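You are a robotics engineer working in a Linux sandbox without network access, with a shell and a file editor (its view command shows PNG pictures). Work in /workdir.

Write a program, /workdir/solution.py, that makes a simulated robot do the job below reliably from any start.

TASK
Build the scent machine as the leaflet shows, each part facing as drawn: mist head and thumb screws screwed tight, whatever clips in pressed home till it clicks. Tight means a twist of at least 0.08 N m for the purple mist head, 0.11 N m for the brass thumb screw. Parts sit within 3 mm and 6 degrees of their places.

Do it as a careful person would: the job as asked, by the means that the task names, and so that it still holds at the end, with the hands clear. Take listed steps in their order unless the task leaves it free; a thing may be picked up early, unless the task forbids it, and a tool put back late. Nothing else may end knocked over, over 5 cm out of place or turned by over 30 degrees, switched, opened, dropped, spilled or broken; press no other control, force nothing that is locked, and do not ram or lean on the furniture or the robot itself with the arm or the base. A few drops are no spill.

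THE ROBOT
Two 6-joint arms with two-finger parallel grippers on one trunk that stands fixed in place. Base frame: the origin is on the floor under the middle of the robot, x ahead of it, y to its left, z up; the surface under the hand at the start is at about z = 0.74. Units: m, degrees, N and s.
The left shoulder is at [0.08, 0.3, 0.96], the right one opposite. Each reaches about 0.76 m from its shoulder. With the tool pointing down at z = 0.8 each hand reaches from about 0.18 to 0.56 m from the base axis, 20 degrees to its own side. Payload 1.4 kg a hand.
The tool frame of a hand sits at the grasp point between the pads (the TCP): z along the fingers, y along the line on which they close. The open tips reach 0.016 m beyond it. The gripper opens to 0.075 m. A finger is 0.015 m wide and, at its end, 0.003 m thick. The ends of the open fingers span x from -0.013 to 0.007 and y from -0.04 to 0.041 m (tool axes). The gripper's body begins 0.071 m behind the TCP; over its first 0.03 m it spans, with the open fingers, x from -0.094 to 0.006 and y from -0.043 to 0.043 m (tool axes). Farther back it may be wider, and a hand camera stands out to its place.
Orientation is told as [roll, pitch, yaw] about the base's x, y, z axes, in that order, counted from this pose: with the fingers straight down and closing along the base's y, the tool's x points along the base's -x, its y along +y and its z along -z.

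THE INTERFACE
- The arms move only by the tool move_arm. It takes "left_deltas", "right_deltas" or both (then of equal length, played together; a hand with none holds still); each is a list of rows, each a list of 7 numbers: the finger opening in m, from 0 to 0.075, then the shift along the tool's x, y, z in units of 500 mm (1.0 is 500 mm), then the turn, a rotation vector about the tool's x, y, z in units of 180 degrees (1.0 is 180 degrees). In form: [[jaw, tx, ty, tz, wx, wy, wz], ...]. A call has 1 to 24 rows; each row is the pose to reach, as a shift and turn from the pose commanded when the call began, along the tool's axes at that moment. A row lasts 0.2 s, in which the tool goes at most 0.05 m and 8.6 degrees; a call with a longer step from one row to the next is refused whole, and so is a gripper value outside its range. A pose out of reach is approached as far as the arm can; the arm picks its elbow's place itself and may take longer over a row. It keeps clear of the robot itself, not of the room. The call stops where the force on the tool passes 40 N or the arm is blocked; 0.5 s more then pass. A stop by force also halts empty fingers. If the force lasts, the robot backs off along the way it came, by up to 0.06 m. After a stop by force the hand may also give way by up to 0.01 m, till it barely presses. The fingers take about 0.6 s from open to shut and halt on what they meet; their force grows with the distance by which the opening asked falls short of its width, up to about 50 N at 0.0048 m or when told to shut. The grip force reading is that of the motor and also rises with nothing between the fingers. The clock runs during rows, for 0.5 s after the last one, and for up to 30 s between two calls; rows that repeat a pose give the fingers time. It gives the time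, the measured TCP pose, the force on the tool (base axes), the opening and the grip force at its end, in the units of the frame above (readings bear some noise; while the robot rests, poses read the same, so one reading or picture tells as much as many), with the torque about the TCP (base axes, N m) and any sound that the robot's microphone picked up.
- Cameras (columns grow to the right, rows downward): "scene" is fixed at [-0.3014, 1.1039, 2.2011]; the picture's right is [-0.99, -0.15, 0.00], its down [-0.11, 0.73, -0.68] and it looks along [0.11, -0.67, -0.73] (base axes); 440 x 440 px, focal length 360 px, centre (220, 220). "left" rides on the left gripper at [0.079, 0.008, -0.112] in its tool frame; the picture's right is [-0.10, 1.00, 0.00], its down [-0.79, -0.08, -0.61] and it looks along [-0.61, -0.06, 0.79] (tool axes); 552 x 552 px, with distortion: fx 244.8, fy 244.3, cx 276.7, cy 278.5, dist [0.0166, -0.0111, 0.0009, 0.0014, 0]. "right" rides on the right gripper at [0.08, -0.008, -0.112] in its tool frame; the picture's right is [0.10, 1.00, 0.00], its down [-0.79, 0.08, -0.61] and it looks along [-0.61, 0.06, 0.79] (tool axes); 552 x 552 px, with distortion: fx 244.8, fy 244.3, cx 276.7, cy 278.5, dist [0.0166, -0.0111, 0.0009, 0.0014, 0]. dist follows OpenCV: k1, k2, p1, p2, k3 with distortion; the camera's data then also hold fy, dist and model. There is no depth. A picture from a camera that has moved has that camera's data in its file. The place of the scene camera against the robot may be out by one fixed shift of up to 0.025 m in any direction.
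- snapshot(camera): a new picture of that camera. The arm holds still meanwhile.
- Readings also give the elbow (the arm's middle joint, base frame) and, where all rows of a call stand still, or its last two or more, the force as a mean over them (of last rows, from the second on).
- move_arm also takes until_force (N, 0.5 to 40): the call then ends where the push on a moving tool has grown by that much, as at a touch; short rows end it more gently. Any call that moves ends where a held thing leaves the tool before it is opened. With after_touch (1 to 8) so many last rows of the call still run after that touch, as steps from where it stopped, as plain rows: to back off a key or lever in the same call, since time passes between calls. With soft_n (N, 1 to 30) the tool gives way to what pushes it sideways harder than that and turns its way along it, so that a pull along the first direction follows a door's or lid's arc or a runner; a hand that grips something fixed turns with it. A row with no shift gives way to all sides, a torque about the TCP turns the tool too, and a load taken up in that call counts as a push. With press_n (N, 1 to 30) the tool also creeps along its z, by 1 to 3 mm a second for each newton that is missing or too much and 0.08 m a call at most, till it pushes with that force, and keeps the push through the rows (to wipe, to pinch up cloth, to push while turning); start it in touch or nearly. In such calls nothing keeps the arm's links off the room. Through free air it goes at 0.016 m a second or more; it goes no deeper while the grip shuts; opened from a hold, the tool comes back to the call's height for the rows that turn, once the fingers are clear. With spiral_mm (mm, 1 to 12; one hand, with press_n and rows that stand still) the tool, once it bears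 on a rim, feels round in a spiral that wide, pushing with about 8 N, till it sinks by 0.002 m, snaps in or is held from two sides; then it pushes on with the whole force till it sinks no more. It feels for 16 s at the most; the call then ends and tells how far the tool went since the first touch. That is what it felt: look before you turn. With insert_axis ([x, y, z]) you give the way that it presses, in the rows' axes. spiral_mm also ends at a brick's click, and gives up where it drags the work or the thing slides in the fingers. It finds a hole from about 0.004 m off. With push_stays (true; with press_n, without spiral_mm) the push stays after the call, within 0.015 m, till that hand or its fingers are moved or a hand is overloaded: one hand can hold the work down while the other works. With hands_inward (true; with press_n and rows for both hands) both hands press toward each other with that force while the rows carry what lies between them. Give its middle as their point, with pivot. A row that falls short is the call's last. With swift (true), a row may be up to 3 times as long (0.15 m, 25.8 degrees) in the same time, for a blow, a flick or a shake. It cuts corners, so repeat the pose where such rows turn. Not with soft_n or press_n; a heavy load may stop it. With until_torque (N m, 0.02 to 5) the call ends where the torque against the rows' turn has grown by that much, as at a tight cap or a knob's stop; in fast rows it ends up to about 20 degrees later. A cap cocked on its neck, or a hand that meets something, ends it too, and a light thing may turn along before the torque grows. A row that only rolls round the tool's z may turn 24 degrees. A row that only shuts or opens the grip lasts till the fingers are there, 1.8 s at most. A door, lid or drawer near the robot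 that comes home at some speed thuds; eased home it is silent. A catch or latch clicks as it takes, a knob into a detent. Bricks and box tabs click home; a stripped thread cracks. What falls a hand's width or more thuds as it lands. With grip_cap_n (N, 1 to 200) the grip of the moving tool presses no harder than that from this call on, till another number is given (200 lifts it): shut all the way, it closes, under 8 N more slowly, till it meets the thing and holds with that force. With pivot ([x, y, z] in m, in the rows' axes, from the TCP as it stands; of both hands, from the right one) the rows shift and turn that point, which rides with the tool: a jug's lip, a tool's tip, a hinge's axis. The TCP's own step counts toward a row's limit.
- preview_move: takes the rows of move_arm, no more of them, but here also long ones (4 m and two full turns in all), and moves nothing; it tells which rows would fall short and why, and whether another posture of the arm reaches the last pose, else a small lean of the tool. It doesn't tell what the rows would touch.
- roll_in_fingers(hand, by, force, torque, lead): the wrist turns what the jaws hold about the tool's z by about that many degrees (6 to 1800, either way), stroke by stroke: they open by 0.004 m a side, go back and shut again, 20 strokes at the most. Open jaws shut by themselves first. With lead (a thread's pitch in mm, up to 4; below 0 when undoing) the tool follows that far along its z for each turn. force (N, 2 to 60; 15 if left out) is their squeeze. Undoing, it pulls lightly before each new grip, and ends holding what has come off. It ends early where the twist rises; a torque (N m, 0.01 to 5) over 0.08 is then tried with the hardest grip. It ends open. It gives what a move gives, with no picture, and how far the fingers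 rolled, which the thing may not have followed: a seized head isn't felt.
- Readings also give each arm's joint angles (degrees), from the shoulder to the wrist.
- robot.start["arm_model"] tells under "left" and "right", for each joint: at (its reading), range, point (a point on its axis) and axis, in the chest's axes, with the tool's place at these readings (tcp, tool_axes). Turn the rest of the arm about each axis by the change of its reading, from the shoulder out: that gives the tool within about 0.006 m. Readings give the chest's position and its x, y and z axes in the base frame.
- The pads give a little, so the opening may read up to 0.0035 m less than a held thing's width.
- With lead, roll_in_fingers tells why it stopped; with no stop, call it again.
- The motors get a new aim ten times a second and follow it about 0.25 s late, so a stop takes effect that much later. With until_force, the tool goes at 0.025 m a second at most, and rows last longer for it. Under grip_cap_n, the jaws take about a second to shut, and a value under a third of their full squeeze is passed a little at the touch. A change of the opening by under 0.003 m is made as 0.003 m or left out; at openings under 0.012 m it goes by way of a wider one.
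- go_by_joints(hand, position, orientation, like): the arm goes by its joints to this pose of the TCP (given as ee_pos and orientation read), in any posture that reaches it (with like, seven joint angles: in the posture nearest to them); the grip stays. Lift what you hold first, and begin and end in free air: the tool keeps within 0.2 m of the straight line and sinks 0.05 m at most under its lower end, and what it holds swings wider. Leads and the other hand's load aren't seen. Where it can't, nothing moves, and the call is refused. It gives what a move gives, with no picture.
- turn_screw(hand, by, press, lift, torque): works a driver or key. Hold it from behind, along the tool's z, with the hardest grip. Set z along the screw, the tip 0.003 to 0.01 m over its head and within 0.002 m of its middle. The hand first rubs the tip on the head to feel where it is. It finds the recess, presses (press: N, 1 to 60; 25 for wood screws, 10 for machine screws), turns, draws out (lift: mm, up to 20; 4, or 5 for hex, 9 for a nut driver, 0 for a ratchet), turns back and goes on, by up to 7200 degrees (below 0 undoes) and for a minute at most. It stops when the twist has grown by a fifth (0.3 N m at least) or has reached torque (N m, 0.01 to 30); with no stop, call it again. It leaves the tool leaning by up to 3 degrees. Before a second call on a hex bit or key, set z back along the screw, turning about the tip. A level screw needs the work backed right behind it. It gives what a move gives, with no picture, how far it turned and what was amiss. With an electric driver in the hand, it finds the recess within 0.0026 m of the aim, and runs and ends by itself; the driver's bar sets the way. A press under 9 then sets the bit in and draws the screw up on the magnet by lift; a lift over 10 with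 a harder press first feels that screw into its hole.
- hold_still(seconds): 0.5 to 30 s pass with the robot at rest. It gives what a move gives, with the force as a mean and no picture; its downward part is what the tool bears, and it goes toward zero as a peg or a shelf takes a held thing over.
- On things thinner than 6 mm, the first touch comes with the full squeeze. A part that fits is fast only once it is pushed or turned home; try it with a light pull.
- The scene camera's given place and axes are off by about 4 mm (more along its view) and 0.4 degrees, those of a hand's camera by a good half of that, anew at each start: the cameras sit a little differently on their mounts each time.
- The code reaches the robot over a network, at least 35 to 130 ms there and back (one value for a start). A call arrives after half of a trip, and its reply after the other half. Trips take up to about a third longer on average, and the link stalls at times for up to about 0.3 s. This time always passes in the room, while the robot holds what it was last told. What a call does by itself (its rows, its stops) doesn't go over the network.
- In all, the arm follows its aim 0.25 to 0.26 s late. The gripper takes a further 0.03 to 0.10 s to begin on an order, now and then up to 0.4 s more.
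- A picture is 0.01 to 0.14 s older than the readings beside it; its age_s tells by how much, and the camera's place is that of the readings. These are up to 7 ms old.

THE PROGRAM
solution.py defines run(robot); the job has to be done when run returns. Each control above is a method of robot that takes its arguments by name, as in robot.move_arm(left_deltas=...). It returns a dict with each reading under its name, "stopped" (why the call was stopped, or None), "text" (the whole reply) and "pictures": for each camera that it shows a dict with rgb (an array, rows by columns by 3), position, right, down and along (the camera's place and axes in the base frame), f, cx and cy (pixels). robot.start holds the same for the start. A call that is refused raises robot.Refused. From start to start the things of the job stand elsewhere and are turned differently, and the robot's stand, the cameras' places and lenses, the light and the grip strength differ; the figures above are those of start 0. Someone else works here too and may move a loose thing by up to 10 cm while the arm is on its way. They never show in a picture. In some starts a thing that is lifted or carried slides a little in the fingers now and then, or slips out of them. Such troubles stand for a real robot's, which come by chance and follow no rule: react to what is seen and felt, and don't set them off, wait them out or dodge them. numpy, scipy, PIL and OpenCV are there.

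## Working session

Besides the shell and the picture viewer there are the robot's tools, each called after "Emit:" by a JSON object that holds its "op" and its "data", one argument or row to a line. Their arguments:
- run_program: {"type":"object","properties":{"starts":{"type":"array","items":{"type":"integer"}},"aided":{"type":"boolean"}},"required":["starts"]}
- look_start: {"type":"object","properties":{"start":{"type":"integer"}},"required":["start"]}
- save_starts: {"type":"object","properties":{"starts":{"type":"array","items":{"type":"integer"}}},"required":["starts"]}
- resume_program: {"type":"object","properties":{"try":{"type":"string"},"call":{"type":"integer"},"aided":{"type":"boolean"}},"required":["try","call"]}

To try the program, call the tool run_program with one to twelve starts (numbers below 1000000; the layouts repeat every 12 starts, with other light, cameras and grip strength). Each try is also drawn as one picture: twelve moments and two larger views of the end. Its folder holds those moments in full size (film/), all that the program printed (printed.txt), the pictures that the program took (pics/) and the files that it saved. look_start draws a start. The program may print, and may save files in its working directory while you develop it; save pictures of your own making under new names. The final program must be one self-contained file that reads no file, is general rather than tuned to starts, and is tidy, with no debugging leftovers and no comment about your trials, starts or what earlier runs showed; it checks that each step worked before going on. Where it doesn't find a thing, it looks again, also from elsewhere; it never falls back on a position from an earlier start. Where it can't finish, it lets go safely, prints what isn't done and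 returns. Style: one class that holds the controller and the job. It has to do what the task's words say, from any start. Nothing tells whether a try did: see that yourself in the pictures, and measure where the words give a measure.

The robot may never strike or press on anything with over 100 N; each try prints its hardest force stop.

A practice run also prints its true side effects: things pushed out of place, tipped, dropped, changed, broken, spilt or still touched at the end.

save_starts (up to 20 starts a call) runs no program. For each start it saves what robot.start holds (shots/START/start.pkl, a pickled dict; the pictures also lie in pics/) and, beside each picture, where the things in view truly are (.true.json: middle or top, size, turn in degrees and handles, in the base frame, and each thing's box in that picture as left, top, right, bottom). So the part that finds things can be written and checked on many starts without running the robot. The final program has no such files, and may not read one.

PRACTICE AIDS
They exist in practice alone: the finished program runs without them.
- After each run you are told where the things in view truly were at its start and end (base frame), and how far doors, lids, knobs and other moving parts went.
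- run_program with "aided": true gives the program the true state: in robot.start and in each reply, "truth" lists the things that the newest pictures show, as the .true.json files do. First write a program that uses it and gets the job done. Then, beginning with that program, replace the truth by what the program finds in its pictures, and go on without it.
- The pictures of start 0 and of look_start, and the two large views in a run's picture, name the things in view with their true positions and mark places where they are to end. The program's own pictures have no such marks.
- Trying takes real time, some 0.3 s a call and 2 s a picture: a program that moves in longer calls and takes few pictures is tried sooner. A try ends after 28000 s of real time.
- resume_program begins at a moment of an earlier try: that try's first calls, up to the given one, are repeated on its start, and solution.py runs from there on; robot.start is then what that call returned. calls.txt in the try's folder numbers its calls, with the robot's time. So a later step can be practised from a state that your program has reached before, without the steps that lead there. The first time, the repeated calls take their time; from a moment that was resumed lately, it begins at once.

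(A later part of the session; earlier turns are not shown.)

```bash
cd /workdir; cat src/q_handle.py
```

```text
    # ------------------------------------------------------------ planning a grasp

    def strain(self, hand, T, rise=45, least=3.0):
        """A price for how awkward each tool pose is for the arm; infinite with less room than that to its limits."""
        (q, spare), (_, above) = (joints_for(hand, self.errors[hand], at(z=lift) @ T) for lift in (0, rise))
        spare, tilt = np.minimum(spare, above), slope(-T[..., :3, 2])
        price = (tilt / 45) ** 2 + 0.12 * np.maximum(12 - spare, 0) + (np.maximum(48 - q[..., 2], 0) / 12) ** 2
        return np.where((spare > least) & (tilt < 72 - 2 * least), price, np.inf)

    def offers(self, hand, part, poses, margins, prices=0.0, upright=0.0, askew=((0, 0),), rise=45, give=0.0, blind=0.0):
        """For each grasp on a part at one of these poses: the lowest price, with its pose, tool pose and opening.

        margins: the room beside each pad and its price. askew: by how much the fingers may lean
        and swivel against the part, which turns into line as they shut. blind: the price for
        not having the part in sight on the way.
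        """
        grasps, room, (lean, swivel) = grasps_of(part.kind), self.room(part), np.transpose(askew)
        T = poses[:, None, None] @ grasps.poses @ (at(z=8 - np.abs(lean) / 6) @ about("x", lean))[:, None]
        T[..., :3, :3] = about("z", swivel)[:, None, :3, :3] @ T[..., :3, :3]
        T = (T @ at(z=-8)).reshape(-1, len(grasps.poses), 4, 4)
        prices = (np.ones(len(poses)) * prices)[:, None] + np.abs(lean) / 6 + np.abs(swivel) / 8
        cost = np.array([self.strain(hand, row, rise) for row in T])
        cost += prices.reshape(-1, 1) + upright * slope(-T[..., :3, 2]) / 45
        angle = np.radians(np.tile(np.abs(swivel), len(poses)))[:, None]
        widths, every = (grasps.widths + 14 * np.sin(angle)) / np.cos(angle), np.arange(len(grasps.poses))
        best = SimpleNamespace(cost=every + np.inf, row=every * 0, jaw=every * 0.0)
        for row in np.argsort(cost, 0)[:np.isfinite(cost).sum(0).max()]:
            for margin, extra in margins:
                g = np.flatnonzero(cost[row, every] + extra < best.cost - 0.1)
                jaw = np.minimum(widths[row[g], g] + 2 * margin, JAW_OPEN)
                total = cost[row[g], g] + extra + crowding(room, T[row[g], g], jaw, give)
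                free = np.isfinite(total)
                total[free] += crowding(room, T[row[g], g][free] @ at(z=-APPROACH), jaw[free])
                total[free] += 0.01 * crowding(room, T[row[g], g][free], widths[row[g], g][free] + 3, give + 1)
                total += blind * (gap_over(room[1], apply(T[row[g], g], SIGHT_LINE)) < 0)
                better = total < best.cost[g]
                g = g[better]
                best.cost[g], best.row[g], best.jaw[g] = total[better], row[g], jaw[better]
        best.pose, best.tool = poses[best.row // len(askew)], T[best.row, every]
        return best

    def ways_to_take(self, part, bold):
        """Each hand's offers for a part where it lies; bold ones come closer to other things, and askew."""
        turns, light = part.turns, part.kind not in HEAVY
        leans = (0, -12, 12) if light and len(turns) <= 8 else (0,)
        swivels = (0, -15, 15, -30, 30) if light and bold else (0,)
        margins = [(8, 0), (4, 0.8)] + [(2.5, 2.5)] * bold
        askew, upright = list(product(leans, swivels)), 3 * (part.kind in STUBBY)
        return {hand: self.offers(hand, part, part.T @ turns, margins, 0.0, upright, askew, give=3 * bold, blind=2.5 * light)
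                for hand in SIDE}

    def reach_to_meet(self, hand, T):
        """The least room to the joint limits on a hand's way to each of these meeting poses."""
        return np.min([joints_for(hand, self.errors[hand], pose)[1] for pose in (T, *way_to_meet(hand, T, 2))], 0)

    def meeting(self, giver, poses, part, grasps, widths):
        """The giver's best pose, of these, for both hands to have their grasps on a part; None if there is none."""
        taker, relief = OTHER[giver], np.maximum(self.room(part)[12], HEADROOM)
        pairs = np.stack([poses, poses @ inv(grasps[0]) @ grasps[1]], 1)
        wrists = apply(pairs, -WRIST_TO_TCP[None])[..., 0, 1]
        pairs = pairs[SIDE[giver] * (wrists[:, 0] - wrists[:, 1]) > 150]
        spare = np.minimum(self.reach_to_meet(giver, pairs[:, 0]), self.reach_to_meet(taker, pairs[:, 1]))
        price = pairs[:, 0, 2, 3] / 150 - np.minimum(spare, 22) / 10
        for k in np.flatnonzero(spare > 7)[np.argsort(price[spare > 7])[:30]]:
            gaps = []
            for n, hand in enumerate((giver, taker)):
                way, jaw = way_to_meet(hand, pairs[k, n], 6), min(widths[n] + 14, JAW_OPEN)
                points = apply(way, np.concatenate(hand_points(jaw, 3)))
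                gaps += [gap_over(relief, points).min() - 20,
                         hands_apart(inv(pairs[k, 1 - n]) @ way, widths[1 - n], jaw).min() - 6,
                         -depth_in(part.shape, apply(grasps[n] @ inv(pairs[k, n]), points)).max() - 4]
            if min(gaps) > 0:
                return pairs[k, 0]
        return None

    def plan_handover(self, giver, part, held, first, second):
        """The cheapest way to pass a part on, from one of the grasps held (prices: first) to any (prices: second)."""
        grasps, turns = grasps_of(part.kind), part.turns[::1 + len(part.turns) // 12]
        a, b, s = (k.ravel() for k in np.meshgrid(np.argsort(first)[:70], np.argsort(second)[:120], range(len(turns))))
        relative = inv(held.poses)[a] @ turns[s] @ grasps.poses[b]
        cost = first[a] + second[b] + np.where(relative[:, 2, 2] < 0.3, 0, np.inf)
        poses = meeting_poses(giver)
        poses = poses[self.reach_to_meet(giver, poses) > 7]
        order = np.argsort(cost)[:min(np.isfinite(cost).sum(), 6000)]
        for k in (order[start:start + 300] for start in range(0, len(order), 300)):
            gap = np.min([hands_apart(relative[k], held.widths[a[k]] + u, grasps.widths[b[k]] + v)
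                          for u, v in ((0, 14), (10, 0))], 0)
            cost[k] += np.where(gap > 2.5, 0.3 * np.maximum(6 - gap, 0), np.inf)
            for j in k[np.argsort(cost[k])[:min((gap > 2.5).sum(), 12)]]:
                pair = held.poses[a[j]], turns[s[j]] @ grasps.poses[b[j]]
                T = self.meeting(giver, poses, part, pair, (held.widths[a[j]], grasps.widths[b[j]]))
                if T is not None:
                    return SimpleNamespace(cost=cost[j], first=a[j], second=b[j], turn=turns[s[j]], T=T)
        return None

    # ------------------------------------------------------------ picking up and letting go

    def steer(self, hand, T, step=6.0):
        """Moves the tool straight to T, allowing for how far it trails its command just now."""
        goal = self.command(hand, T, np.clip(self.trail(hand) - self.sag[hand], -2, 2))
        self.play(hand, stepped(self.aim[hand], goal, step, min(step / 2, 7)))

    def settle(self, hand, T, tolerance, tries=3):
        """Nudges the tool till it is at T."""
        for _ in range(tries):
            off = step_between(self.tool(hand), T)
            if norm(off * [1, 1, 0.3, 0.3, 0.3, 0.5]) < tolerance:
                break
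            self.steer(hand, T, 3.0)
        self.note("settled", step_between(T, self.tool(hand)))  #DBG

    def shut(self, hand, part, width, force):
        """Shuts the fingers on a part, and checks that they stop at its width."""
        self.set_jaw(hand, 0, grip_cap_n=force)
        if not max(width - 4.5, EMPTY) < self.opening(hand) < width + 2.5:
            raise Trouble("the fingers shut to %.0f mm on the %s" % (self.opening(hand), part.kind))

    def fit_held(self, hand, views, slide, swing):
        """Fits the held part in views of it, where it may have slid and swung about that much since it was gripped."""
        part, camera = self.held[hand], views[-1].T
        tool, views = camera @ inv(self.mount[hand]), [SimpleNamespace(**dict(vars(view), T=camera)) for view in views]
        T, slid = tool @ part.gripped, slide > 2
        cov = carried(spread([slide, 0.4 + 0.2 * slid, slide], [0.8 + 0.7 * slid, swing, 0.8 + 0.7 * slid]), tool, T[:3, 3])
        if slid or part.kind in FAINT:  # distance is judged worst
            depth = np.r_[unit(T[:3, 3] - camera[:3, 3]), 0, 0, 0] / (part.shape.radius / 14 if slid else 0.5)
            cov = inv(inv(cov) + np.outer(depth, depth))
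        fit = self.refit(part, views, T, cov) if slid else self.judge(part, views, tool @ part.grip, cov, T)
        fit.grip, fit.slid = inv(tool) @ fit.T, slid
        self.note("held", part.kind, slide, swing, fit.merit, fit.support, step_between(part.gripped, fit.grip))  #DBG
        return fit

    def see_held(self, hand, view, free=True):
        """How the held part lies in the fingers; a hand that is free takes a second picture if it seems to have moved."""
        part = self.held[hand]
        swings, views = part.touched or part.kind in ("card", *HEAVY), [view]
        rest = 1.3, 2.5 if swings else 0.8
        still, swung = self.fit_held(hand, views, *rest), self.fit_held(hand, views, 4, 12)
        doubt = swung.merit > still.merit + 0.12
        if doubt and free:  # against another background
            self.play(hand, at(z=[12, 24]) @ self.aim[hand])
            part.views = [self.view_from(hand)]
            self.play(hand, at(z=[-12, -24]) @ self.aim[hand])
            views = part.views + views
            swung = self.fit_held(hand, views, 4, 12)
        if part.views:
            still = self.fit_held(hand, part.views[-2:] + [view], *rest)
        if doubt:
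            swung.merit -= 0.02 if swings else 0.12
            moved = max(swung, self.fit_held(hand, views, 4, 1.5), key=lambda fit: fit.merit)
            if moved.merit > max(still.merit + 0.14, LIKELY) and moved.support > still.support + 0.04:
                return moved
        return still

    def check_held(self, hand, view):
        """Refines the grip on the held part by a view, and makes sure that it is still there."""
        part = self.held[hand]
        if self.opening(hand) < max(part.width - 4.5, EMPTY):
            raise Trouble("the %s has slipped out" % part.kind)
        fit = self.see_held(hand, view)
        self.note("HELD", part.kind, "slid" * fit.slid, fit.merit, step_between(part.gripped, fit.grip))  #DBG
        self.picture(view, part, fit.T, "held")  #DBG
        part.views.append(view)
        part.unseen = 0 if fit.merit > 0.4 else part.unseen + 1
        if part.unseen > 1:
            raise Trouble("the %s is not in the fingers as it should be" % part.kind)
        if not part.unseen:
            part.grip, part.gripped = fit.grip, fit.grip if fit.slid else part.gripped
        part.T = view.T @ inv(self.mount[hand]) @ part.grip
        if part.kind == "card": self.note("sides", likeness([view], part.shape, part.T @ EITHER_WAY))  #DBG
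        if part.kind == "card" and all(chips_side([v], v.T @ inv(self.mount[hand]) @ part.grip).trace() < 3 for v in part.views):
            part.grip = part.gripped = part.grip @ chips_side([view], part.T)
            raise Trouble("the card is held the wrong way round")

    def close_in(self, hand, part, grasp, g, view, cov):
        """From just short of a part: fits it once more, moves in to the grasp number g and shuts the fingers."""
        grasps, fit = grasps_of(part.kind), self.refit(part, [view], part.T, cov)
        self.note("before", part.kind, fit.merit, fit.support, step_between(part.T, fit.T))  #DBG
        self.picture(view, part, fit.T, "before")  #DBG
        if fit.merit > POSSIBLE + 0.05:
            part.T = fit.T
        elif in_sight(view, apply(part.T, hull_points(part.kind)), self.others(part)).mean() > 0.4 or self.together:
            raise Trouble("the %s is not where it was" % part.kind)
        target = part.T @ grasp
        for short in (22, 4):
            self.steer(hand, target @ at(z=-short))
        self.steer(hand, target, 3.0)
        self.settle(hand, target, 1.0)
        tips, ground = hand_points(self.opening(hand))[0], self.room(part)[1]
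        if part.kind == "card" and gap_over(ground, apply(target, tips)) < 6:  # so thin that the tips have to scrape
            self.touch_down(hand)
            self.note("scrape", gap_over(ground, apply(target, tips)), gap_over(ground, apply(self.tool(hand), tips)), step_between(target, self.tool(hand)))  #DBG
            self.drift[hand] = at(z=-np.clip(gap_over(ground, apply(self.tool(hand), tips)), -3, 3)) @ self.drift[hand]
        off = step_between(np.eye(4), inv(target) @ self.tool(hand))
        self.shut(hand, part, grasps.widths[g], 200 if part.kind in HEAVY else 45)
        self.held = dict.fromkeys(SIDE) | {hand: part}
        part.grip = part.gripped = inv(grasps.poses[g] @ nudged(np.eye(4), off * [1, 0, 1, 0, 1, 0]))
        part.width, part.views, part.touched, part.unseen = grasps.widths[g], [], False, 0

    def lift_out(self, hand, rise):
        """Lifts the held part straight up, but leaves it in the machine if it is stuck there."""
        start, part = self.tool(hand), self.held[hand]
        inside = part.kind not in HEAVY and beside_chassis(self.chassis.T, part) < 0
        self.slide(hand, at(z=rise) @ start, 5.0)
        self.note("rose", rise, (self.tool(hand) - start)[2, 3])  #DBG
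        if inside and (self.tool(hand) - start)[2, 3] < rise - 14:
            self.slide(hand, start, 5.0)
            self.let_go(hand, part.width + 10)
            raise Trouble("the %s is stuck" % part.kind)

    def pick(self, hand, part, offer, g):
        """Takes a part by the grasp number g of an offer."""
        part.T = part.home = offer.pose[g]
        starts = at(z=[0, 25, 50]) @ offer.tool[g] @ at(z=-APPROACH)
        sight_lines = np.linspace((starts @ self.mount[hand])[:, :3, 3], part.T[:3, 3], 30, axis=1)[:, :-4]
        in_view = (gap_over(self.room(part)[3], sight_lines) > 0) | (part.kind in HEAVY)
        self.note("raised", in_view)  #DBG
        self.travel(hand, starts[in_view.argmax()], offer.jaw[g])
        self.close_in(hand, part, inv(part.T) @ offer.tool[g], g, self.look(hand, part), spread([2.5, 2.5, 0.8], [1.5, 1.5, 3]))
        self.clicks, raised = 0, at(z=25) @ self.tool(hand)
        self.lift_out(hand, 25)
        for _ in range(2 * (part.kind in HEAVY)):
            self.sag[hand] = self.trail(hand)
            self.slide(hand, raised, 5.0)
        self.check_held(hand, self.view_from(hand))

    def hand_over(self, giver, part, prices):
        """Passes a part to the other hand, whose grasps have these prices; gives the number of the new grasp."""
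        taker, grasps, width = OTHER[giver], grasps_of(part.kind), part.width
        held = SimpleNamespace(poses=inv(part.grip)[None], widths=np.array([width]))
        plan = self.plan_handover(giver, part, held, np.zeros(1), prices)
        if plan is None:
            raise Trouble("the %s cannot be handed over as it is held" % part.kind)
        grasp = plan.turn @ grasps.poses[plan.second]
        self.note("handover", plan.cost, plan.T[:3, 3], plan.T[:3, 2], (plan.T @ part.grip @ grasp)[:3, 2], grasps.widths[plan.second])  #DBG
        self.travel(giver, way_to_meet(giver, plan.T, 2)[1])
        self.together = True
        self.travel(taker, way_to_meet(taker, plan.T @ part.grip @ grasp, 2)[1], grasps.widths[plan.second] + 14)
        self.slide(giver, plan.T, 12.0)
        self.check_held(giver, self.view_from(giver))
        self.slide(taker, way_to_meet(taker, part.T @ grasp, 2)[0], 12.0)
        view = self.view_from(taker)
        part.T = part.T @ plan.turn
        self.close_in(taker, part, grasps.poses[plan.second], plan.second, view, spread(3, 2))
        self.withdraw(giver, width + 10)
        self.check_held(taker, self.view_from(taker))
        return plan.second

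    def withdraw(self, hand, jaw):
        """Opens the fingers that far and draws them back, away from the other hand if that is near."""
        self.set_jaw(hand, jaw)
        if self.together:
            for T in way_to_meet(hand, self.tool(hand), 2):
                self.slide(hand, T, 10.0)
            self.together = False
            self.park(hand)
        else:
            self.slide(hand, self.tool(hand) @ at(z=-APPROACH), 6.0)

    def let_go(self, hand, jaw):
        part, self.held[hand], self.sag[hand] = self.held[hand], None, np.zeros(6)
        part.T = self.tool(hand) @ part.grip
        self.relax(hand, 1.5)
        self.withdraw(hand, jaw)

    def touch_down(self, hand):
        """Lowers the tool straight, till it or what it holds bears lightly on something."""
        goal, heights = self.tool(hand), [np.inf, np.inf]
        if self.held[hand]:
            self.held[hand].views, self.held[hand].touched = [], True
        while len(heights) < 40:
            heights.append(self.tool(hand)[2, 3])
            if heights[-3] - heights[-1] < 4.5:
                return
            goal[2, 3] = heights[-1] - 6
            self.steer(hand, goal, 3.5)

    def bear_down(self, hand, start, force, point):
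        """Presses straight down with a point of the tool, which is kept over its pose at the start."""
        T = at(z=(self.tool(hand) - start)[2, 3]) @ start
        self.lean(hand, np.array([T] * 6), force - np.array([6, 4, 2, 0, 0, 0]), point)
        self.note("bear", force, step_between(start, self.tool(hand)))  #DBG

    def free_spots(self, part, near, within):
        """Flat spots with room for a part, about that near a point, priced; a tray is best, as nothing rolls off it."""
        relief, inland = self.room(part)[1][::4, ::4], 4 * distance_transform_edt(self.table[::4, ::4])
        room = 4 * np.maximum(*(distance_transform_edt(relief == level) for level in (0, TRAY_FLOOR))) - part.shape.radius
        free = (room > min(3, 30 - part.shape.radius)) & (inland > part.shape.radius + 30)
        spots = np.c_[np.argwhere(free) * 4 + MAP_CORNER, relief[free]]
        prices = (norm(spots[:, :2] - near, axis=1) / within - spots[:, 2] / 8
                  + np.maximum(30 - room[free], 0) / 8 + 0.5 * self.rng.random(len(spots)))
        prices += np.interp((np.abs(apply(inv(self.stand), spots)[:, :2]) - [115, 67.5]).max(1) - part.shape.radius,
                            (ELBOW_ROOM, ELBOW_ROOM + 1, 70), (10, 1.5, 0))
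        prices += np.maximum(norm(np.abs(spots[:, :2]) - [SHOULDER_X, SHOULDER_Y], axis=1) - 420, 0) / 25
        chosen = []
        while len(chosen) < 20 and np.isfinite(prices).any():
            chosen.append(np.r_[spots[prices.argmin()], prices.min()])
            prices[norm(spots - chosen[-1][:3], axis=1) < 35] = np.inf
        return np.reshape(chosen, (-1, 4))

    def resting_places(self, hand, part):
        """Tool poses in which the held part lies on a free spot or, failing that, where it came from, priced."""
        home = (part.home @ inv(part.grip))[None]
        if part.kind in HEAVY:
            return home, np.zeros(1)
        spots, alike = self.free_spots(part, [440, SIDE[hand] * 230], 120), part.turns[::1 + len(part.turns) // 20]
        turns = np.r_[(RESTING[part.kind][:, None] @ alike).reshape(-1, 4, 4), (DOWN @ part.grip)[None]]
        lift = -apply(turns, part.shape.corners)[..., 2].min(1)
        T = at(z=lift) @ turns @ inv(part.grip)
        prices = np.r_[np.arange(len(turns) - 1) // len(alike), 6] + np.ptp(apply(turns, part.shape.corners)[..., 2], 1) / 24
        dip = np.maximum(-apply(T, np.concatenate(hand_points(part.width + 10)))[..., 2].min(1), 0)
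        T = at(*spots[:, :3].T)[:, None, None] @ ROUND[::2, None] @ at(z=dip) @ T
        prices = np.broadcast_to(spots[:, 3, None, None] + prices + dip, T.shape[:3]).ravel()
        T = T.reshape(-1, 4, 4)
        clear = gap_over(self.room()[5], apply(T @ part.grip, hull_points(part.kind))) > -1
        return np.r_[T[clear], home], np.r_[prices[clear], 15]

    def put_down(self, hand, poses=None):
        """Lays what a hand holds on a free spot, or down at one of these poses."""
        part = self.held[hand]
        T, prices = self.resting_places(hand, part) if poses is None else (poses @ inv(part.grip), 0.0)
        cost, jaw = prices + self.strain(hand, T), min(part.width + 10, JAW_OPEN)
        order = np.argsort(cost)[:np.isfinite(cost).sum()]
        for k in (order[start:start + 500] for start in range(0, len(order), 500)):
            total = cost[k] + crowding(self.room(), at(z=2) @ T[k], jaw)
            if np.isfinite(total).any():
                self.note("put down", total.min(), (T[k[total.argmin()]] @ part.grip)[:3, 3])  #DBG
                self.travel(hand, at(z=16) @ T[k[total.argmin()]])
                break
        self.touch_down(hand)
        self.let_go(hand, jaw)

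    def recover(self):
        """After a mishap: brings the hands into free air, lays down what they hold and finds the machine again."""
        for hand in sorted(SIDE, key=lambda hand: self.held[hand] is not None):
            part = self.held[hand]
            self.relax(hand)
            if part:
                self.set_jaw(hand, 0)
                part.width = self.opening(hand) + 1
            if part and self.opening(hand) < EMPTY:
                part.T = self.tool(hand) @ part.grip
                part.T[2, 3] = height(self.room()[1], part.T[:3, 3]) + 10 * (part.kind not in HEAVY)
                part, self.held[hand], self.sag[hand] = None, None, np.zeros(6)
            if part and self.clicks:
                self.let_go(hand, part.width + 10)
            elif part:
                self.lift_out(hand, 30)
                self.put_down(hand)
            elif not self.parked[hand]:
                self.withdraw(hand, self.opening(hand) + 10)
        if not self.machine_known:
            self.locate_large(self.base())

    # ------------------------------------------------------------ the chassis

    def stand_price(self, T):
        """A price for how far the arms must reach with the chassis at each pose, and how the cover gets onto it."""
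        price, covering = 0.0, np.full(len(T), 40.0)
        for step, part in zip((step for step in STEPS if step.kind != "cover"), self.parts):
            far = {hand: norm((T @ step.place)[:, :2, 3] - [SHOULDER_X, s * SHOULDER_Y], axis=1) for hand, s in SIDE.items()}
            side, nearer = "left" if part.T is None or part.T[1, 3] > self.chassis.T[1, 3] else "right", np.minimum(*far.values())
            direct, passed = ((np.maximum(way - 440, 0) / 90) ** 2 for way in (far[side], nearer))
            price += np.minimum(direct, passed + 1.5) + 40 * step.twist * (np.maximum(nearer - 450, 0) / 30) ** 2
        grasps, step = grasps_of("cover"), next(step for step in STEPS if step.kind == "cover")
        for hand in SIDE:
            first = grasps.prices + self.strain(hand, self.cover.T @ grasps.poses)
            for g in np.flatnonzero(first < 1.5):
                tool = T @ step.place @ grasps.poses[g]
                covering = np.minimum(covering, first[g] + self.strain(hand, tool, step.rim + 45))
        return price + covering

    def stands(self):
        """Places for the chassis, one for each way that it may face, priced by reach and by the parts in the way."""
        x, y = np.mgrid[370:560:10, -200:201:10].reshape(2, -1)
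        taken, inland = self.room(self.chassis, *self.parts)[12], distance_transform_edt(self.table)
        best = []
        for yaw in range(-180, 180, 15):
            T = at(x, y) @ about("z", yaw)
            edge = height(inland, apply(T, FOOT)).min(1)
            free = (height(taken, apply(T, FOOT)).max(1) == 0) & (edge > 8)
            if free.any():
                T, price = T[free], self.stand_price(T[free]) + np.maximum(2 - edge[free] / 25, 0)
                for part in self.others(*self.large.values()):
                    price += np.interp(beside_chassis(T, part), (ELBOW_ROOM, ELBOW_ROOM + 1, 70), (5, 1.5, 0))
                best.append((T[price.argmin()], price.min()))
        return map(np.array, zip(*best, (self.chassis.T, 1e3)))

    def set_aside(self, part):
        """Takes a loose part in any way and lays it on a free spot."""
        self.locate(part)
        here, prices = self.ways_to_take(part, True), grasps_of(part.kind).prices
        hand = min(SIDE, key=lambda hand: (prices + here[hand].cost).min())
        if not np.isfinite(here[hand].cost.min()):
            raise Trouble("there is no way to take the " + part.kind)
        self.pick(hand, part, here[hand], (prices + here[hand].cost).argmin())
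        self.put_down(hand)

    def plan_stand(self):
        """The cheapest way to bring the chassis to where both arms reach it well; None if it may stay."""
        chassis, plans = self.chassis, []
        stands, prices = self.stands()
        self.note("stand", self.stand_price(chassis.T[None]), prices.min())  #DBG
        propped = gap_over(widened(self.room(chassis)[1], -4), apply(chassis.T, FOOT)) < -3
        for hand in SIDE if propped or self.stand_price(chassis.T[None])[0] > prices.min() + 2 else ():
            here = self.offers(hand, chassis, chassis.T[None], [(9, 0)])
            there = self.offers(hand, chassis, stands, [(6, 0)], 2 * prices)
            total = grasps_of("chassis").prices + here.cost + there.cost
            g = total.argmin()
            if np.isfinite(total[g]):
                plans.append(SimpleNamespace(cost=total[g], hand=hand, here=here, g=g, stand=there.pose[g]))
        return min(plans, key=lambda plan: plan.cost, default=None)

    def bring_chassis(self):
        """Moves the chassis within easy reach, once the parts that lie in its way are set aside."""
        chassis = self.chassis
        for _ in range(3):
            plan = self.plan_stand()
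            if plan is None:
                return
            hand, self.stand = plan.hand, plan.stand
            self.note("plan", plan.cost, hand, plan.g, step_between(np.eye(4), plan.stand))  #DBG
            for part in self.others(*self.large.values()):
                if beside_chassis(plan.stand, part) < ELBOW_ROOM:
                    self.set_aside(part)
            self.machine_known = False
            self.pick(hand, chassis, plan.here, plan.g)
            self.travel(hand, at(z=20) @ plan.stand @ inv(chassis.grip))
            self.touch_down(hand)
            self.let_go(hand, chassis.width + 14)
            self.move_machine(levelled(chassis.T, 0))
            self.register(hand, 6)
            self.machine_known = True
```

```bash
cd /workdir; cat src/n_see.py; cat src/c_vision.py
```

```text
    # ------------------------------------------------------------ looking

    def others(self, *left_out):
        """All things whose place is known, but for these."""
        return [t for t in (*self.large.values(), *self.parts) if t.T is not None and all(t is not u for u in left_out)]

    def snap(self, hand):
        picture = self.robot.snapshot(camera=hand)["pictures"][hand]
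        gain = table_gain(picture["rgb"])
        if gain is not None:
            self.gain[hand] = gain
        view = make_view(picture, self.gain[hand], self.tool(hand) @ self.mount[hand])
        view.hand, view.q, view.jaw = hand, self.joints(hand), self.opening(hand)
        for holder, part in self.held.items():
            if part:
                part.T = self.tool(holder) @ part.grip
                if holder != hand:
                    view.screens = [SimpleNamespace(shape=solid(finger_pieces(part.width), 20), T=self.tool(holder))]
        return view

    def mask_fingers(self, view):
        view.free &= 1 - outline_mask(view, finger_pieces(view.jaw), view.T @ inv(self.mount[view.hand]), 2)

    def fit_mount(self, hand, views):
        """Finds how the camera truly sits on the hand, from the outline of the open fingers."""
        for view in views:
            view.T = self.mount[hand]
        pairs = [(view, solid(finger_pieces(view.jaw, 4)), np.eye(4), []) for view in views]
        for _, shape, _, _ in pairs:
            shape.sharp[:] = False
        fits = [fit_edges(pairs, at(*start), spread(2, 0.25), (6, 4, 3, 2, 1.5, 1.5), np.eye(4))
                for start in ((0, 0, 0), (2, 2, 0), (2, -2, 0), (-2, 2, 0), (-2, -2, 0))]
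        best = max(fits, key=lambda fit: fit.support)
        self.mount[hand] = inv(best.T) @ self.mount[hand]
        self.note("mount", hand, best.support, step_between(np.eye(4), best.T))  #DBG

    def place_cameras(self, views):
        for view in views:
            view.T = true_pose(view.hand, self.errors[view.hand], view.q) @ self.mount[view.hand]

    def sight(self, thing, view, T, doubt):
        """Fits a large thing, believed within about doubt mm of T, in a single view."""
        starts, reaches = [T], (3, 2, 2, 1.5)
        if doubt > 3:
            cov = spread([0.7, 0.7, 0.35], [0.06, 0.06, 0.14]) * doubt ** 2
            tried, scores = climb(partial(likeness, [view], thing.shape), np.array([T] * 4), cov, self.rng, 6)
            starts = tried[np.argsort(-scores)[:2]] if doubt > 10 else [T, tried[scores.argmax()]]
            reaches = (9, 7, 5, 4, 3, 2, 1.5)
        pairs, prior = [(view, thing.shape, np.eye(4), self.others(thing))], spread(doubt, doubt / 5)
        fits = [fit_edges(pairs, start, prior, reaches, T) for start in starts]
        if doubt > 3 and self.table is not None and max(fit.support for fit in fits) < 0.7:
            fits += [fit_edges(pairs, start, prior, (4, 3, 2, 2, 1.5), T)
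                     for start in lined_up(view, thing.shape, T, 2 * cov, self.others(thing), self.rng)]
        fit = max(fits, key=lambda fit: fit.support)
        cov = 2 * inv(fit.information + 1e-4 * np.eye(6)) + carried(spread(0.7, 0.12), view.T, T[:3, 3])
        return SimpleNamespace(thing=thing, hand=view.hand, q=view.q, T=fit.T, seen=inv(view.T) @ fit.T, cov=cov,
                               support=fit.support, count=fit.count)

    def showing(self, thing, T, views):
        """The views that show much of a thing at T, the best first."""
        points = apply(T, thing.shape.points[::7])
        share = [in_sight(v, points, self.others(thing)).mean() for v in views]
        merit = [s / norm(v.T[:3, 3] - T[:3, 3]) for s, v in zip(share, views)]
        return [views[k] for k in np.argsort(merit)[::-1] if share[k] > 0.3]

    def find_large(self, thing, views, doubt):
        """Searches the table for the chassis, the cover, the leaflet or a tray; tells whether it was found."""
        x, y, yaw = (a.ravel() for a in np.mgrid[320:760:25, -540:541:25, -180:180 if thing.kind == "chassis" else 0:15])
        T = at(x + 350 * (thing.kind == "leaflet"), y, TRAY_FLOOR * (thing.kind == "cover")) @ about("z", yaw)
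        rest = [without(view, self.others(thing)) for view in views]
        scores, starts = likeness(rest[::2], thing.shape, T), []
        if thing.kind == "fittings tray" and self.cover.T is not None:
            scores[apart(T, self.cover.T)[0] < 200] = -1
        for _ in range(3):
            starts.append(T[scores.argmax()])
            scores[apart(T, starts[-1])[0] < 120] = -1
        score = partial(likeness, rest, thing.shape)
        starts, scores = climb(score, np.array(starts), spread([14, 14, 0], [0, 0, 7]), self.rng, 6)
        if thing.kind == "leaflet":
            thing.T = starts[scores.argmax()] if scores.max() > 0.25 else None
            return thing.T is not None
        turns = about("z", np.arange(0, 360, 90 if "tray" in thing.kind else 180))
        best, thing.T = 0.0, None

        def try_out(poses, doubt):
            nonlocal best
            shown = self.showing(thing, poses[0], views)[:4]
            for T in poses:
                if thing.kind == "parts tray" and self.cover.T is not None and on_front_half(T, self.cover):
                    continue
                fits = [self.sight(thing, view, T, doubt) for view in shown]
                merits = [fit.count * max(fit.support - 0.45, 0) for fit in fits]
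                self.note("large", thing.kind, T[:2, 3], np.array([f.support for f in fits]), sum(merits))  #DBG
                if sum(merits) > best:
                    best, thing.T = sum(merits), levelled(fits[np.argmax(merits)].T, T[2, 3])

        for start in starts[scores > 0.7 * scores.max()]:
            try_out(start @ turns, doubt)
        if thing.kind == "parts tray" and self.cover.T is not None:
            try_out([levelled(self.cover.T @ COVER_TO_TRAY, 0)], doubt)
        if thing.T is not None:
            try_out(thing.T @ turns, doubt / 2)
        return thing.T is not None

    def calibrate_arms(self, views):
        """Finds the large things, and from them how far the arms' readings are off."""
        def take(marks, doubt):
            found = [self.sight(t, view, t.T, doubt) for t in marks for view in self.showing(t, t.T, views)]
            self.note("sight", np.array([s.support for s in found]))  #DBG
            return [s for s in found if s.support > max(0.5, 0.72 * max(s.support for s in found))]

        sightings = []
        for thing in self.large.values():
            doubt = 7 if sightings else 20
            if self.find_large(thing, views, doubt) and thing.kind in LANDMARKS:
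                sightings += take([thing], doubt)
                if sightings:
                    self.errors = calibrate(self.errors, sightings, self.mount)
                    self.place_cameras(views)
        self.marks = [thing for thing in self.others() if thing.kind in LANDMARKS]
        sightings = take(self.marks, 2)
        if sightings:
            self.errors = calibrate(self.errors, sightings, self.mount)
            self.place_cameras(views)
        for view in views:
            self.anchor(view)
        self.drift = {hand: np.eye(4) for hand in SIDE}

    def follow(self, thing, views, doubt):
        """Sets a large thing's pose by the view that shows it best; tells whether one shows it well."""
        seen = max((self.sight(thing, view, thing.T, doubt) for view in views), key=lambda s: s.support, default=None)
        self.note("follow", thing.kind, seen and (seen.support, seen.count, step_between(thing.T, seen.T)))  #DBG
        if seen and seen.support > 0.55:
            thing.T = seen.T
        return seen and seen.support > 0.55

    def follow_tray(self, view):
        """Notes if a view shows that the nearest tray has been pushed, and all that lies on it with it."""
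        tray = min(self.marks, key=lambda thing: apart(thing.T, view.T)[0], default=self.chassis)
        seen = tray is not self.chassis and self.sight(tray, view, tray.T, 15)
        self.note("tray", tray.kind, seen and (seen.support, seen.count, step_between(tray.T, seen.T)))  #DBG
        off = np.abs(step_between(tray.T, seen.T)) if seen and seen.support > 0.62 and seen.count > 300 else np.zeros(6)
        if off[2] < 5 and norm(off[3:5]) < 1.5 and (norm(off[:2]) > 12 or off[5] > 3):
            riders = [thing for thing in self.others(tray) if thing.place is None and on_tray(tray.T, thing)]
            self.note("TRAY MOVED", [t.kind for t in riders])  #DBG
            motion = levelled(seen.T, 0) @ inv(tray.T)
            for thing in (tray, *riders):
                thing.T = motion @ thing.T

    def ground(self, *left_out):
        """What loose parts may rest on."""
        relief = relief_of(t for t in self.others(*left_out) if t.kind != "leaflet")
        return SimpleNamespace(relief=relief, wide=widened(relief, 2), narrow=widened(relief, -3))

    def find_table(self, views):
        """Outlines the table top."""
        points = np.stack(np.broadcast_arrays(*np.mgrid[200:900:10, -780:781:10], 0), -1)
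        votes, weights = 0.0, 0.4
        for view in views:
            pixels = project(view, points)[0]
            weight = pick_pixels(view.free, pixels)
            votes += weight * colour_table()[pick_pixels(view.codes, pixels), COLOUR_INDEX["table"]]
            weights += weight
        top = cv2.morphologyEx((votes / weights > 0.5).astype("u1"), cv2.MORPH_OPEN, np.ones((3, 3)))
        corners = np.concatenate([points[top > 0]] + [apply(t.T, t.shape.corners) for t in self.marks])
        self.table = np.zeros(MAP_SIZE, "u1")
        cv2.fillConvexPoly(self.table, cv2.convexHull((corners[:, :2] - MAP_CORNER)[:, ::-1].astype("i4")), 1)

    def seeing(self, point, views, part, count=5):
        """The nearest views that have a point in sight."""
        others = self.others(part)
        around = point + np.array([(0, 0, 4), (12, 0, 4), (-12, 0, 4), (0, 12, 4), (0, -12, 4)])
        views = sorted(views, key=lambda view: norm(view.T[:3, 3] - point))
        return list(islice((view for view in views if in_sight(view, around, others).mean() > 0.5), count))

    def judge(self, part, views, T, cov, prior=None):
        """Fits a part's edges, starting at T, and rates the result by edges and colours together."""
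        others = [t for t in self.others(part) if apart(t.T, T)[0] < t.shape.radius + 150]
        pairs = [(view, part.shape, np.eye(4), others) for view in views]
        fit = fit_edges(pairs, T, cov, prior=prior, slack=0.2 if views[0].T is views[-1].T else 0.8)
        fit.likeness = likeness(views, part.shape, fit.T[None], others)[0]
        fit.merit = fit.support + min(0.6 * fit.likeness, 0.6 * fit.support + 0.1)
        return fit

    def refit(self, part, views, T, cov):
        """The best of several fits of a part that is believed at T with this covariance."""
        def surprise(poses):
            off = step_between(T, poses)
            return 0.006 * (off @ inv(cov) * off).sum(-1)

        coloured = climb(lambda poses: likeness(views, part.shape, poses) - surprise(poses),
                         np.array([T] * 3), cov, self.rng, 6)[0]
        drawn = nudged(T, self.rng.multivariate_normal(np.zeros(6), cov, 6))
        fits = [self.judge(part, views, start, cov, T) for start in (T, *coloured, *drawn)]
        return max(fits, key=lambda fit: fit.merit - surprise(fit.T))

    def fit_about(self, part, views, point, ground):
        """The resting pose in which a part best explains what the views show around a point of its colour."""
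        def score(T):
            return likeness(views, part.shape, T) - 0.03 * unrest(ground, part.kind, T)

        def best_of(turns, count, cov, rounds):
            turns = np.repeat(turns, 1 + 300 // len(turns), 0)
            within = self.rng.normal(size=(len(turns), 3)) * (1 + 0.3 * np.abs(part.shape.corners).max(0))
            T = at(*point) @ turns @ at(*(within - colour_middle(part.shape)).T)
            for _ in range(2):
                T = at(*np.outer(-ray / ray[2], np.clip(gap_over(ground.narrow, apply(T, hull)), -25, 25))) @ T
            return climb(score, T[np.argsort(-score(T))[:count]], cov, self.rng, rounds, 20)

        def tried(T, cov):
            fit = self.judge(part, views, T, cov)
            fit.merit -= 0.03 * unrest(ground, part.kind, fit.T)
            fit.rank = fit.merit - oddness(part.kind, fit.T)
            return fit

        ray = unit(np.sum([unit(view.T[:3, 3] - point) for view in views], 0) + [0, 0, 0.3])
        hull, yaws, far = hull_points(part.kind), about("z", np.arange(0, 360, 10)), 1 + part.shape.radius / 8
        square = [best_of(yaws @ turn, 4, spread([far, far, 1], [0, 0, 10]), 5) for turn in RESTING[part.kind]]
        top = max(scores.max() for _, scores in square)
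        if top < 0.06:
            return None
        turns = nudged(np.eye(4), np.c_[np.zeros((900, 3)), Rotation.random(900, self.rng).as_rotvec(True)])
        T, scores = best_of(turns, 8, spread([4, 4, 3], 14), 4)
        T = np.r_[T, [poses[scores.argmax()] for poses, scores in square]]
        T, scores = climb(score, T, spread(2, 8), self.rng, 5, 24)
        flat, free = spread([3, 3, 1.5], [1, 1, 8]), spread([3, 3, 2], 8)
        fits = [tried(T[k], free) for k in np.argsort(-scores)[:4]]
        fits += [tried(poses[k], flat) for n, (poses, scores) in enumerate(square)
                 for k in np.argsort(-scores)[:2] if scores[k] > 0.6 * top or n == 0]
        if part.kind == "nozzle":
            fits.append(tried(at(*point[:2], height(ground.narrow, point) + 9.5), flat))
        best = max(fits, key=lambda fit: fit.rank)
        if best.merit > 0.4:
            starts = nudged(best.T, np.outer([0, 0, 0, 90, 180, 270], [0, 0, 0, 0, 0, 1]))
            starts = np.r_[starts[3:], at(z=[-4, -8, -12]) @ best.T,
                           climb(score, starts, spread([far, far, 2], [3, 3, 8]), self.rng, 6, 30)[0]]
            fits += [tried(T, spread([3, 3, 2], 5)) for T in starts]
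        return max(fits, key=lambda fit: fit.rank)

    def search(self, parts, views, ruled_out):
        """Searches the views for parts whose place is not known, the most striking colours first."""
        grid = np.stack(np.mgrid[260:820:4, -700:700:4], -1)
        ground = self.ground()
        heights = height(ground.narrow, grid)[..., None] + np.array([7.0, 18, 31, 43])
        points = np.stack(np.broadcast_arrays(grid[..., :1], grid[..., 1:], heights), -1).astype("f4")
        inside = height(widened(self.table, 6), grid)[..., None]
        boards = [t for t in self.others() if t.kind == "leaflet"]
        views = [without(view, boards) for view in views]
        bulky, spots = [t for t in self.others() if t.kind in HEAVY], []
        for view in views:
            pixels, depth = project(view, points)
            spots.append((pixel_index(view.free, pixels), (1e5 / np.maximum(depth, 200) ** 2).astype("f2"),
                          np.float32(0.3) + np.float32(0.7) * without(view, bulky).free))
        for kind in sorted({part.kind for part in parts}, key=list(SHAPES).index):
            wanted, colour = [part for part in parts if part.kind == kind], main_colour(SHAPES[kind])
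            rest = [without(view, self.others(), CONFUSED.get(colour, [colour])) for view in views]
            votes, weights = 0.0, 1.0
            for view, (k, weight, open_ground) in zip(rest, spots):
                weight = weight * view.free.take(k)
                votes, weights = votes + weight * (signs_of(kind, view) * open_ground).take(k), weights + weight
            blur = 0.3 if kind == "nozzle" else min(SHAPES[kind].radius / 20, 1.5)
            votes = cv2.GaussianBlur((votes / weights).astype("f4"), (0, 0), blur) * inside
            found, ground = [], self.ground()
            for _ in range(len(wanted) + 11):
                k = np.unravel_index(votes.argmax(), votes.shape)
                if votes[k] < 0.04 or sum(fit.merit > SURE for fit in found) >= len(wanted):
                    break
                point, shown, vote = points[k].astype(float), self.seeing(points[k], rest, wanted[0]), votes[k]
                self.note("vote", votes[k])  #DBG
                votes[norm(grid - point[:2], axis=-1) < 18] = 0
                fit = self.fit_about(wanted[0], shown, point, ground) if shown else None
                self.note("spot", kind, point, len(shown), fit and (fit.T[:3, 3], round(fit.support, 2), round(fit.likeness, 2)))  #DBG
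                known = [other.T for other in found] + [T for what, T in ruled_out if what == kind]
                if fit and fit.merit > POSSIBLE and all(apart(fit.T, T)[0] > 10 for T in known):
                    fit.T, fit.rank = right_way_up(kind, shown, fit.T), fit.rank + vote / 2
                    found.append(fit)
                    near = (norm(grid - fit.T[:2, 3], axis=-1) < 70) & (fit.merit > LIKELY)
                    near[near] = (depth_in(SHAPES[kind], apply(inv(fit.T), points[near])) > -8).any(-1)
                    votes[near] = 0
                    if len(wanted) > 1 and fit.merit > LIKELY:
                        rest = [without(view, [SimpleNamespace(shape=SHAPES[kind], T=fit.T)]) for view in rest]
            for part, fit in zip(wanted, sorted(found, key=lambda fit: -fit.rank)):
                part.T, part.merit = fit.T, fit.merit
                part.fit = fit  #DBG

    def anchor(self, view):
        """Corrects a view's pose, and its arm's, by the things that stand still; tells whether they fit the view."""
        tool = view.T @ inv(self.mount[view.hand])
        pairs = [(view, t.shape, inv(tool) @ t.T, self.others(t)) for t in self.marks]
        fit = fit_edges(pairs, tool, spread(1.2, 0.25), (4, 3, 2, 1.5))
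        self.note("anchor", view.hand, fit.support, fit.count, step_between(tool, tool @ inv(fit.T) @ tool))  #DBG
        if fit.support > 0.45 and fit.count > 80:
            self.drift[view.hand], view.T = (tool @ inv(fit.T) @ T for T in (self.drift[view.hand], view.T))
        return fit.support > 0.45 or fit.count < 300

    def note(self, *words):  #DBG
        pass  #DBG
    def picture(self, *words):  #DBG
        pass  #DBG
    def save(self, *words):  #DBG
        pass  #DBG
    def true(self, *words):  #DBG
        pass  #DBG

# ---------------------------------------------------------------- seeing

EDGE_NOISE = 0.6  # pixels, for one of many neighbouring edge samples


def project(view, points):
    """Pixels and depths of points in a view."""
    local = (points - view.T[:3, 3]) @ view.T[:3, :3]
    depth = np.maximum(local[..., 2], 1.0)
    return local[..., :2] / depth[..., None] * view.focal + view.centre, depth


def pixel_index(image, pixels):
    rows, columns = image.shape
    return (np.clip(pixels[..., 1] + 0.5, 0, rows - 1).astype("i4") * columns
            + np.clip(pixels[..., 0] + 0.5, 0, columns - 1).astype("i4"))


def pick_pixels(image, pixels):
    """The values of an image at the nearest pixels, taken from its border beyond it."""
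    return image.take(pixel_index(image, pixels))


def in_sight(view, points, things):
    """Which points are inside the picture and hidden neither by the gripper nor by these things."""
    clear = pick_pixels(view.free, project(view, points)[0]) > 0
    eye = view.T[:3, 3]
    for thing in (*things, *view.screens):
        i = np.flatnonzero(clear)
        rays, middle = points[i] - eye, thing.T[:3, 3] - eye
        distance = norm(rays, axis=1)
        rays /= distance[:, None]
        near = middle @ middle - (rays @ middle) ** 2 < thing.shape.radius ** 2
        if near.any():
            run = cast(thing.shape, apply(inv(thing.T), eye[None])[0], rays[near] @ thing.T[:3, :3])[0]
            clear[i[near]] = run > distance[near] - 3
    return clear


def visible_edges(view, shape, T, others):
    """The edge samples of a solid that a view shows, and which way is outward at its outline."""
    eye = apply(inv(T), view.T[None, :3, 3])[0]
    rays = shape.points - eye
    facing = np.einsum("ijk,ik->ij", shape.normals, rays) < 0
    i = np.flatnonzero((facing[:, 0] != facing[:, 1]) | facing[:, 0] & shape.sharp)
    i = i[in_sight(view, apply(T, shape.points[i]), others)]
    i = i[cast(shape, eye, unit(rays[i]))[0] > norm(rays[i], axis=1) - 1]
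    return i, facing[i, 0] != facing[i, 1]


def match_edges(view, pixels, normals, reach):
    """How far along its normal each sample finds an edge in the picture, and how clear that is."""
    steps = np.arange(-reach - 1, reach + 1.1, 0.5)
    across = normals[:, None, ::-1] * [0.8, -0.8]
    lines = pixels[:, None] + steps[:, None] * normals[:, None]
    profile = sum(cv2.remap(view.image, (lines + k * across).astype("f4"), None, cv2.INTER_CUBIC) / 192
                  for k in (-1, 0, 1))
    change = norm(profile[:, 2:] - profile[:, :-2], axis=2)
    peaks = (change[:, 1:-1] >= change[:, :-2]) & (change[:, 1:-1] > change[:, 2:])
    merit = peaks * np.sqrt(change[:, 1:-1]) * np.exp(-(steps[2:-2] / reach) ** 2)
    best = merit.argmax(1)
    a, b, c = (change[np.arange(len(best)), best + k] for k in range(3))
    offset = steps[best + 2] + 0.25 * (a - c) / np.minimum(a - 2 * b + c, -1e-6)
    return offset, (merit.max(1) > 0) * np.clip((b - 4) / 12, 0, 1)


def edge_terms(view, shape, T, samples, pivot, reach, shift=0.0):
    """For edge samples: how a nudge about the pivot moves them in the picture, and where they should be."""
    i, outline = samples
    points, R = apply(T, shape.points[i]), T[:3, :3]
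    pixels, depth = project(view, points)
    rays = points - view.T[:3, 3]
    sideways = unit(np.cross(rays, shape.tangents[i] @ R.T))
    sideways *= np.where((sideways * (shape.normals[i].sum(1) @ R.T)).sum(1) < 0, -1, 1)[:, None]
    flat = (sideways @ view.T[:3, :3])[:, :2]
    rate = sideways * (view.focal[0] / depth / (norm(flat, axis=1) + 1e-6))[:, None]
    offset, clarity = match_edges(view, pixels + shift, unit(flat), reach)
    size = shape.lengths[i] * view.focal[0] / depth * norm(np.cross(unit(rays), shape.tangents[i] @ R.T), axis=1)
    rates = np.c_[rate, np.radians(np.cross(points - pivot, rate)), outline, unit(flat)]
    return rates, offset, clarity, np.minimum(size / 2, 1)


def fit_edges(pairs, T, cov, reaches=(3, 2, 2, 1.5, 1.5), prior=None, slack=0.01):
    """Moves the pose T till the edges fixed to it match the pictures.

    pairs holds (view, solid, its pose in T, things that may hide it). The pose is drawn toward
    prior (T if none) with the covariance cov. One more unknown takes up the blur that makes
    outlines seem wider or narrower, and each pair may slide in its picture by about slack pixels.
    Gives the pose, its covariance, the share of the edges that were found, and their number.
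    """
    prior, slides = T if prior is None else prior, np.zeros((len(pairs), 2))
    stiffness = np.diag(np.r_[np.zeros(6), 1 / 0.2 ** 2, np.full(slides.size, 1 / slack ** 2)])
    stiffness[:6, :6] = inv(cov)
    result = SimpleNamespace(T=T, cov=cov, support=0.0, count=0.0, information=np.zeros((6, 6)))
    for k, reach in enumerate(reaches):
        if k % 3 == 0:
            seen = [visible_edges(view, shape, T @ place, others) for view, shape, place, others in pairs]
        terms = []
        for n, (view, shape, place, _) in enumerate(pairs):
            if len(seen[n][0]):
                rates, *rest = edge_terms(view, shape, T @ place, seen[n], T[:3, 3], reach, slides[n])
                terms.append([np.c_[rates[:, :7], np.kron(np.eye(len(pairs))[n], rates[:, 7:])], *rest])
        if not terms:
            return result
        J, offset, clarity, size = map(np.concatenate, zip(*terms))
        pull, step = stiffness @ np.r_[step_between(T, prior), 0, -slides.ravel()], np.zeros(len(stiffness))
        for scale in (reach / 2, reach / 3, reach / 4):
            weight = clarity * size / (1 + ((offset - J @ step) / scale) ** 2) / EDGE_NOISE ** 2
            H = J.T @ (J * weight[:, None]) + stiffness
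            step = np.linalg.solve(H, J.T @ (weight * offset) + pull)
        T, slides = nudged(T, step[:6]), slides + step[7:].reshape(-1, 2)
    found = np.sqrt(clarity) * (np.abs(offset - J @ step) < 0.8)
    result.T, result.cov, result.count = T, inv(H)[:6, :6], size.sum()
    result.support = (found * size).sum() / (size.sum() + 5)
    result.information = inv(result.cov) - stiffness[:6, :6]
    return result
```

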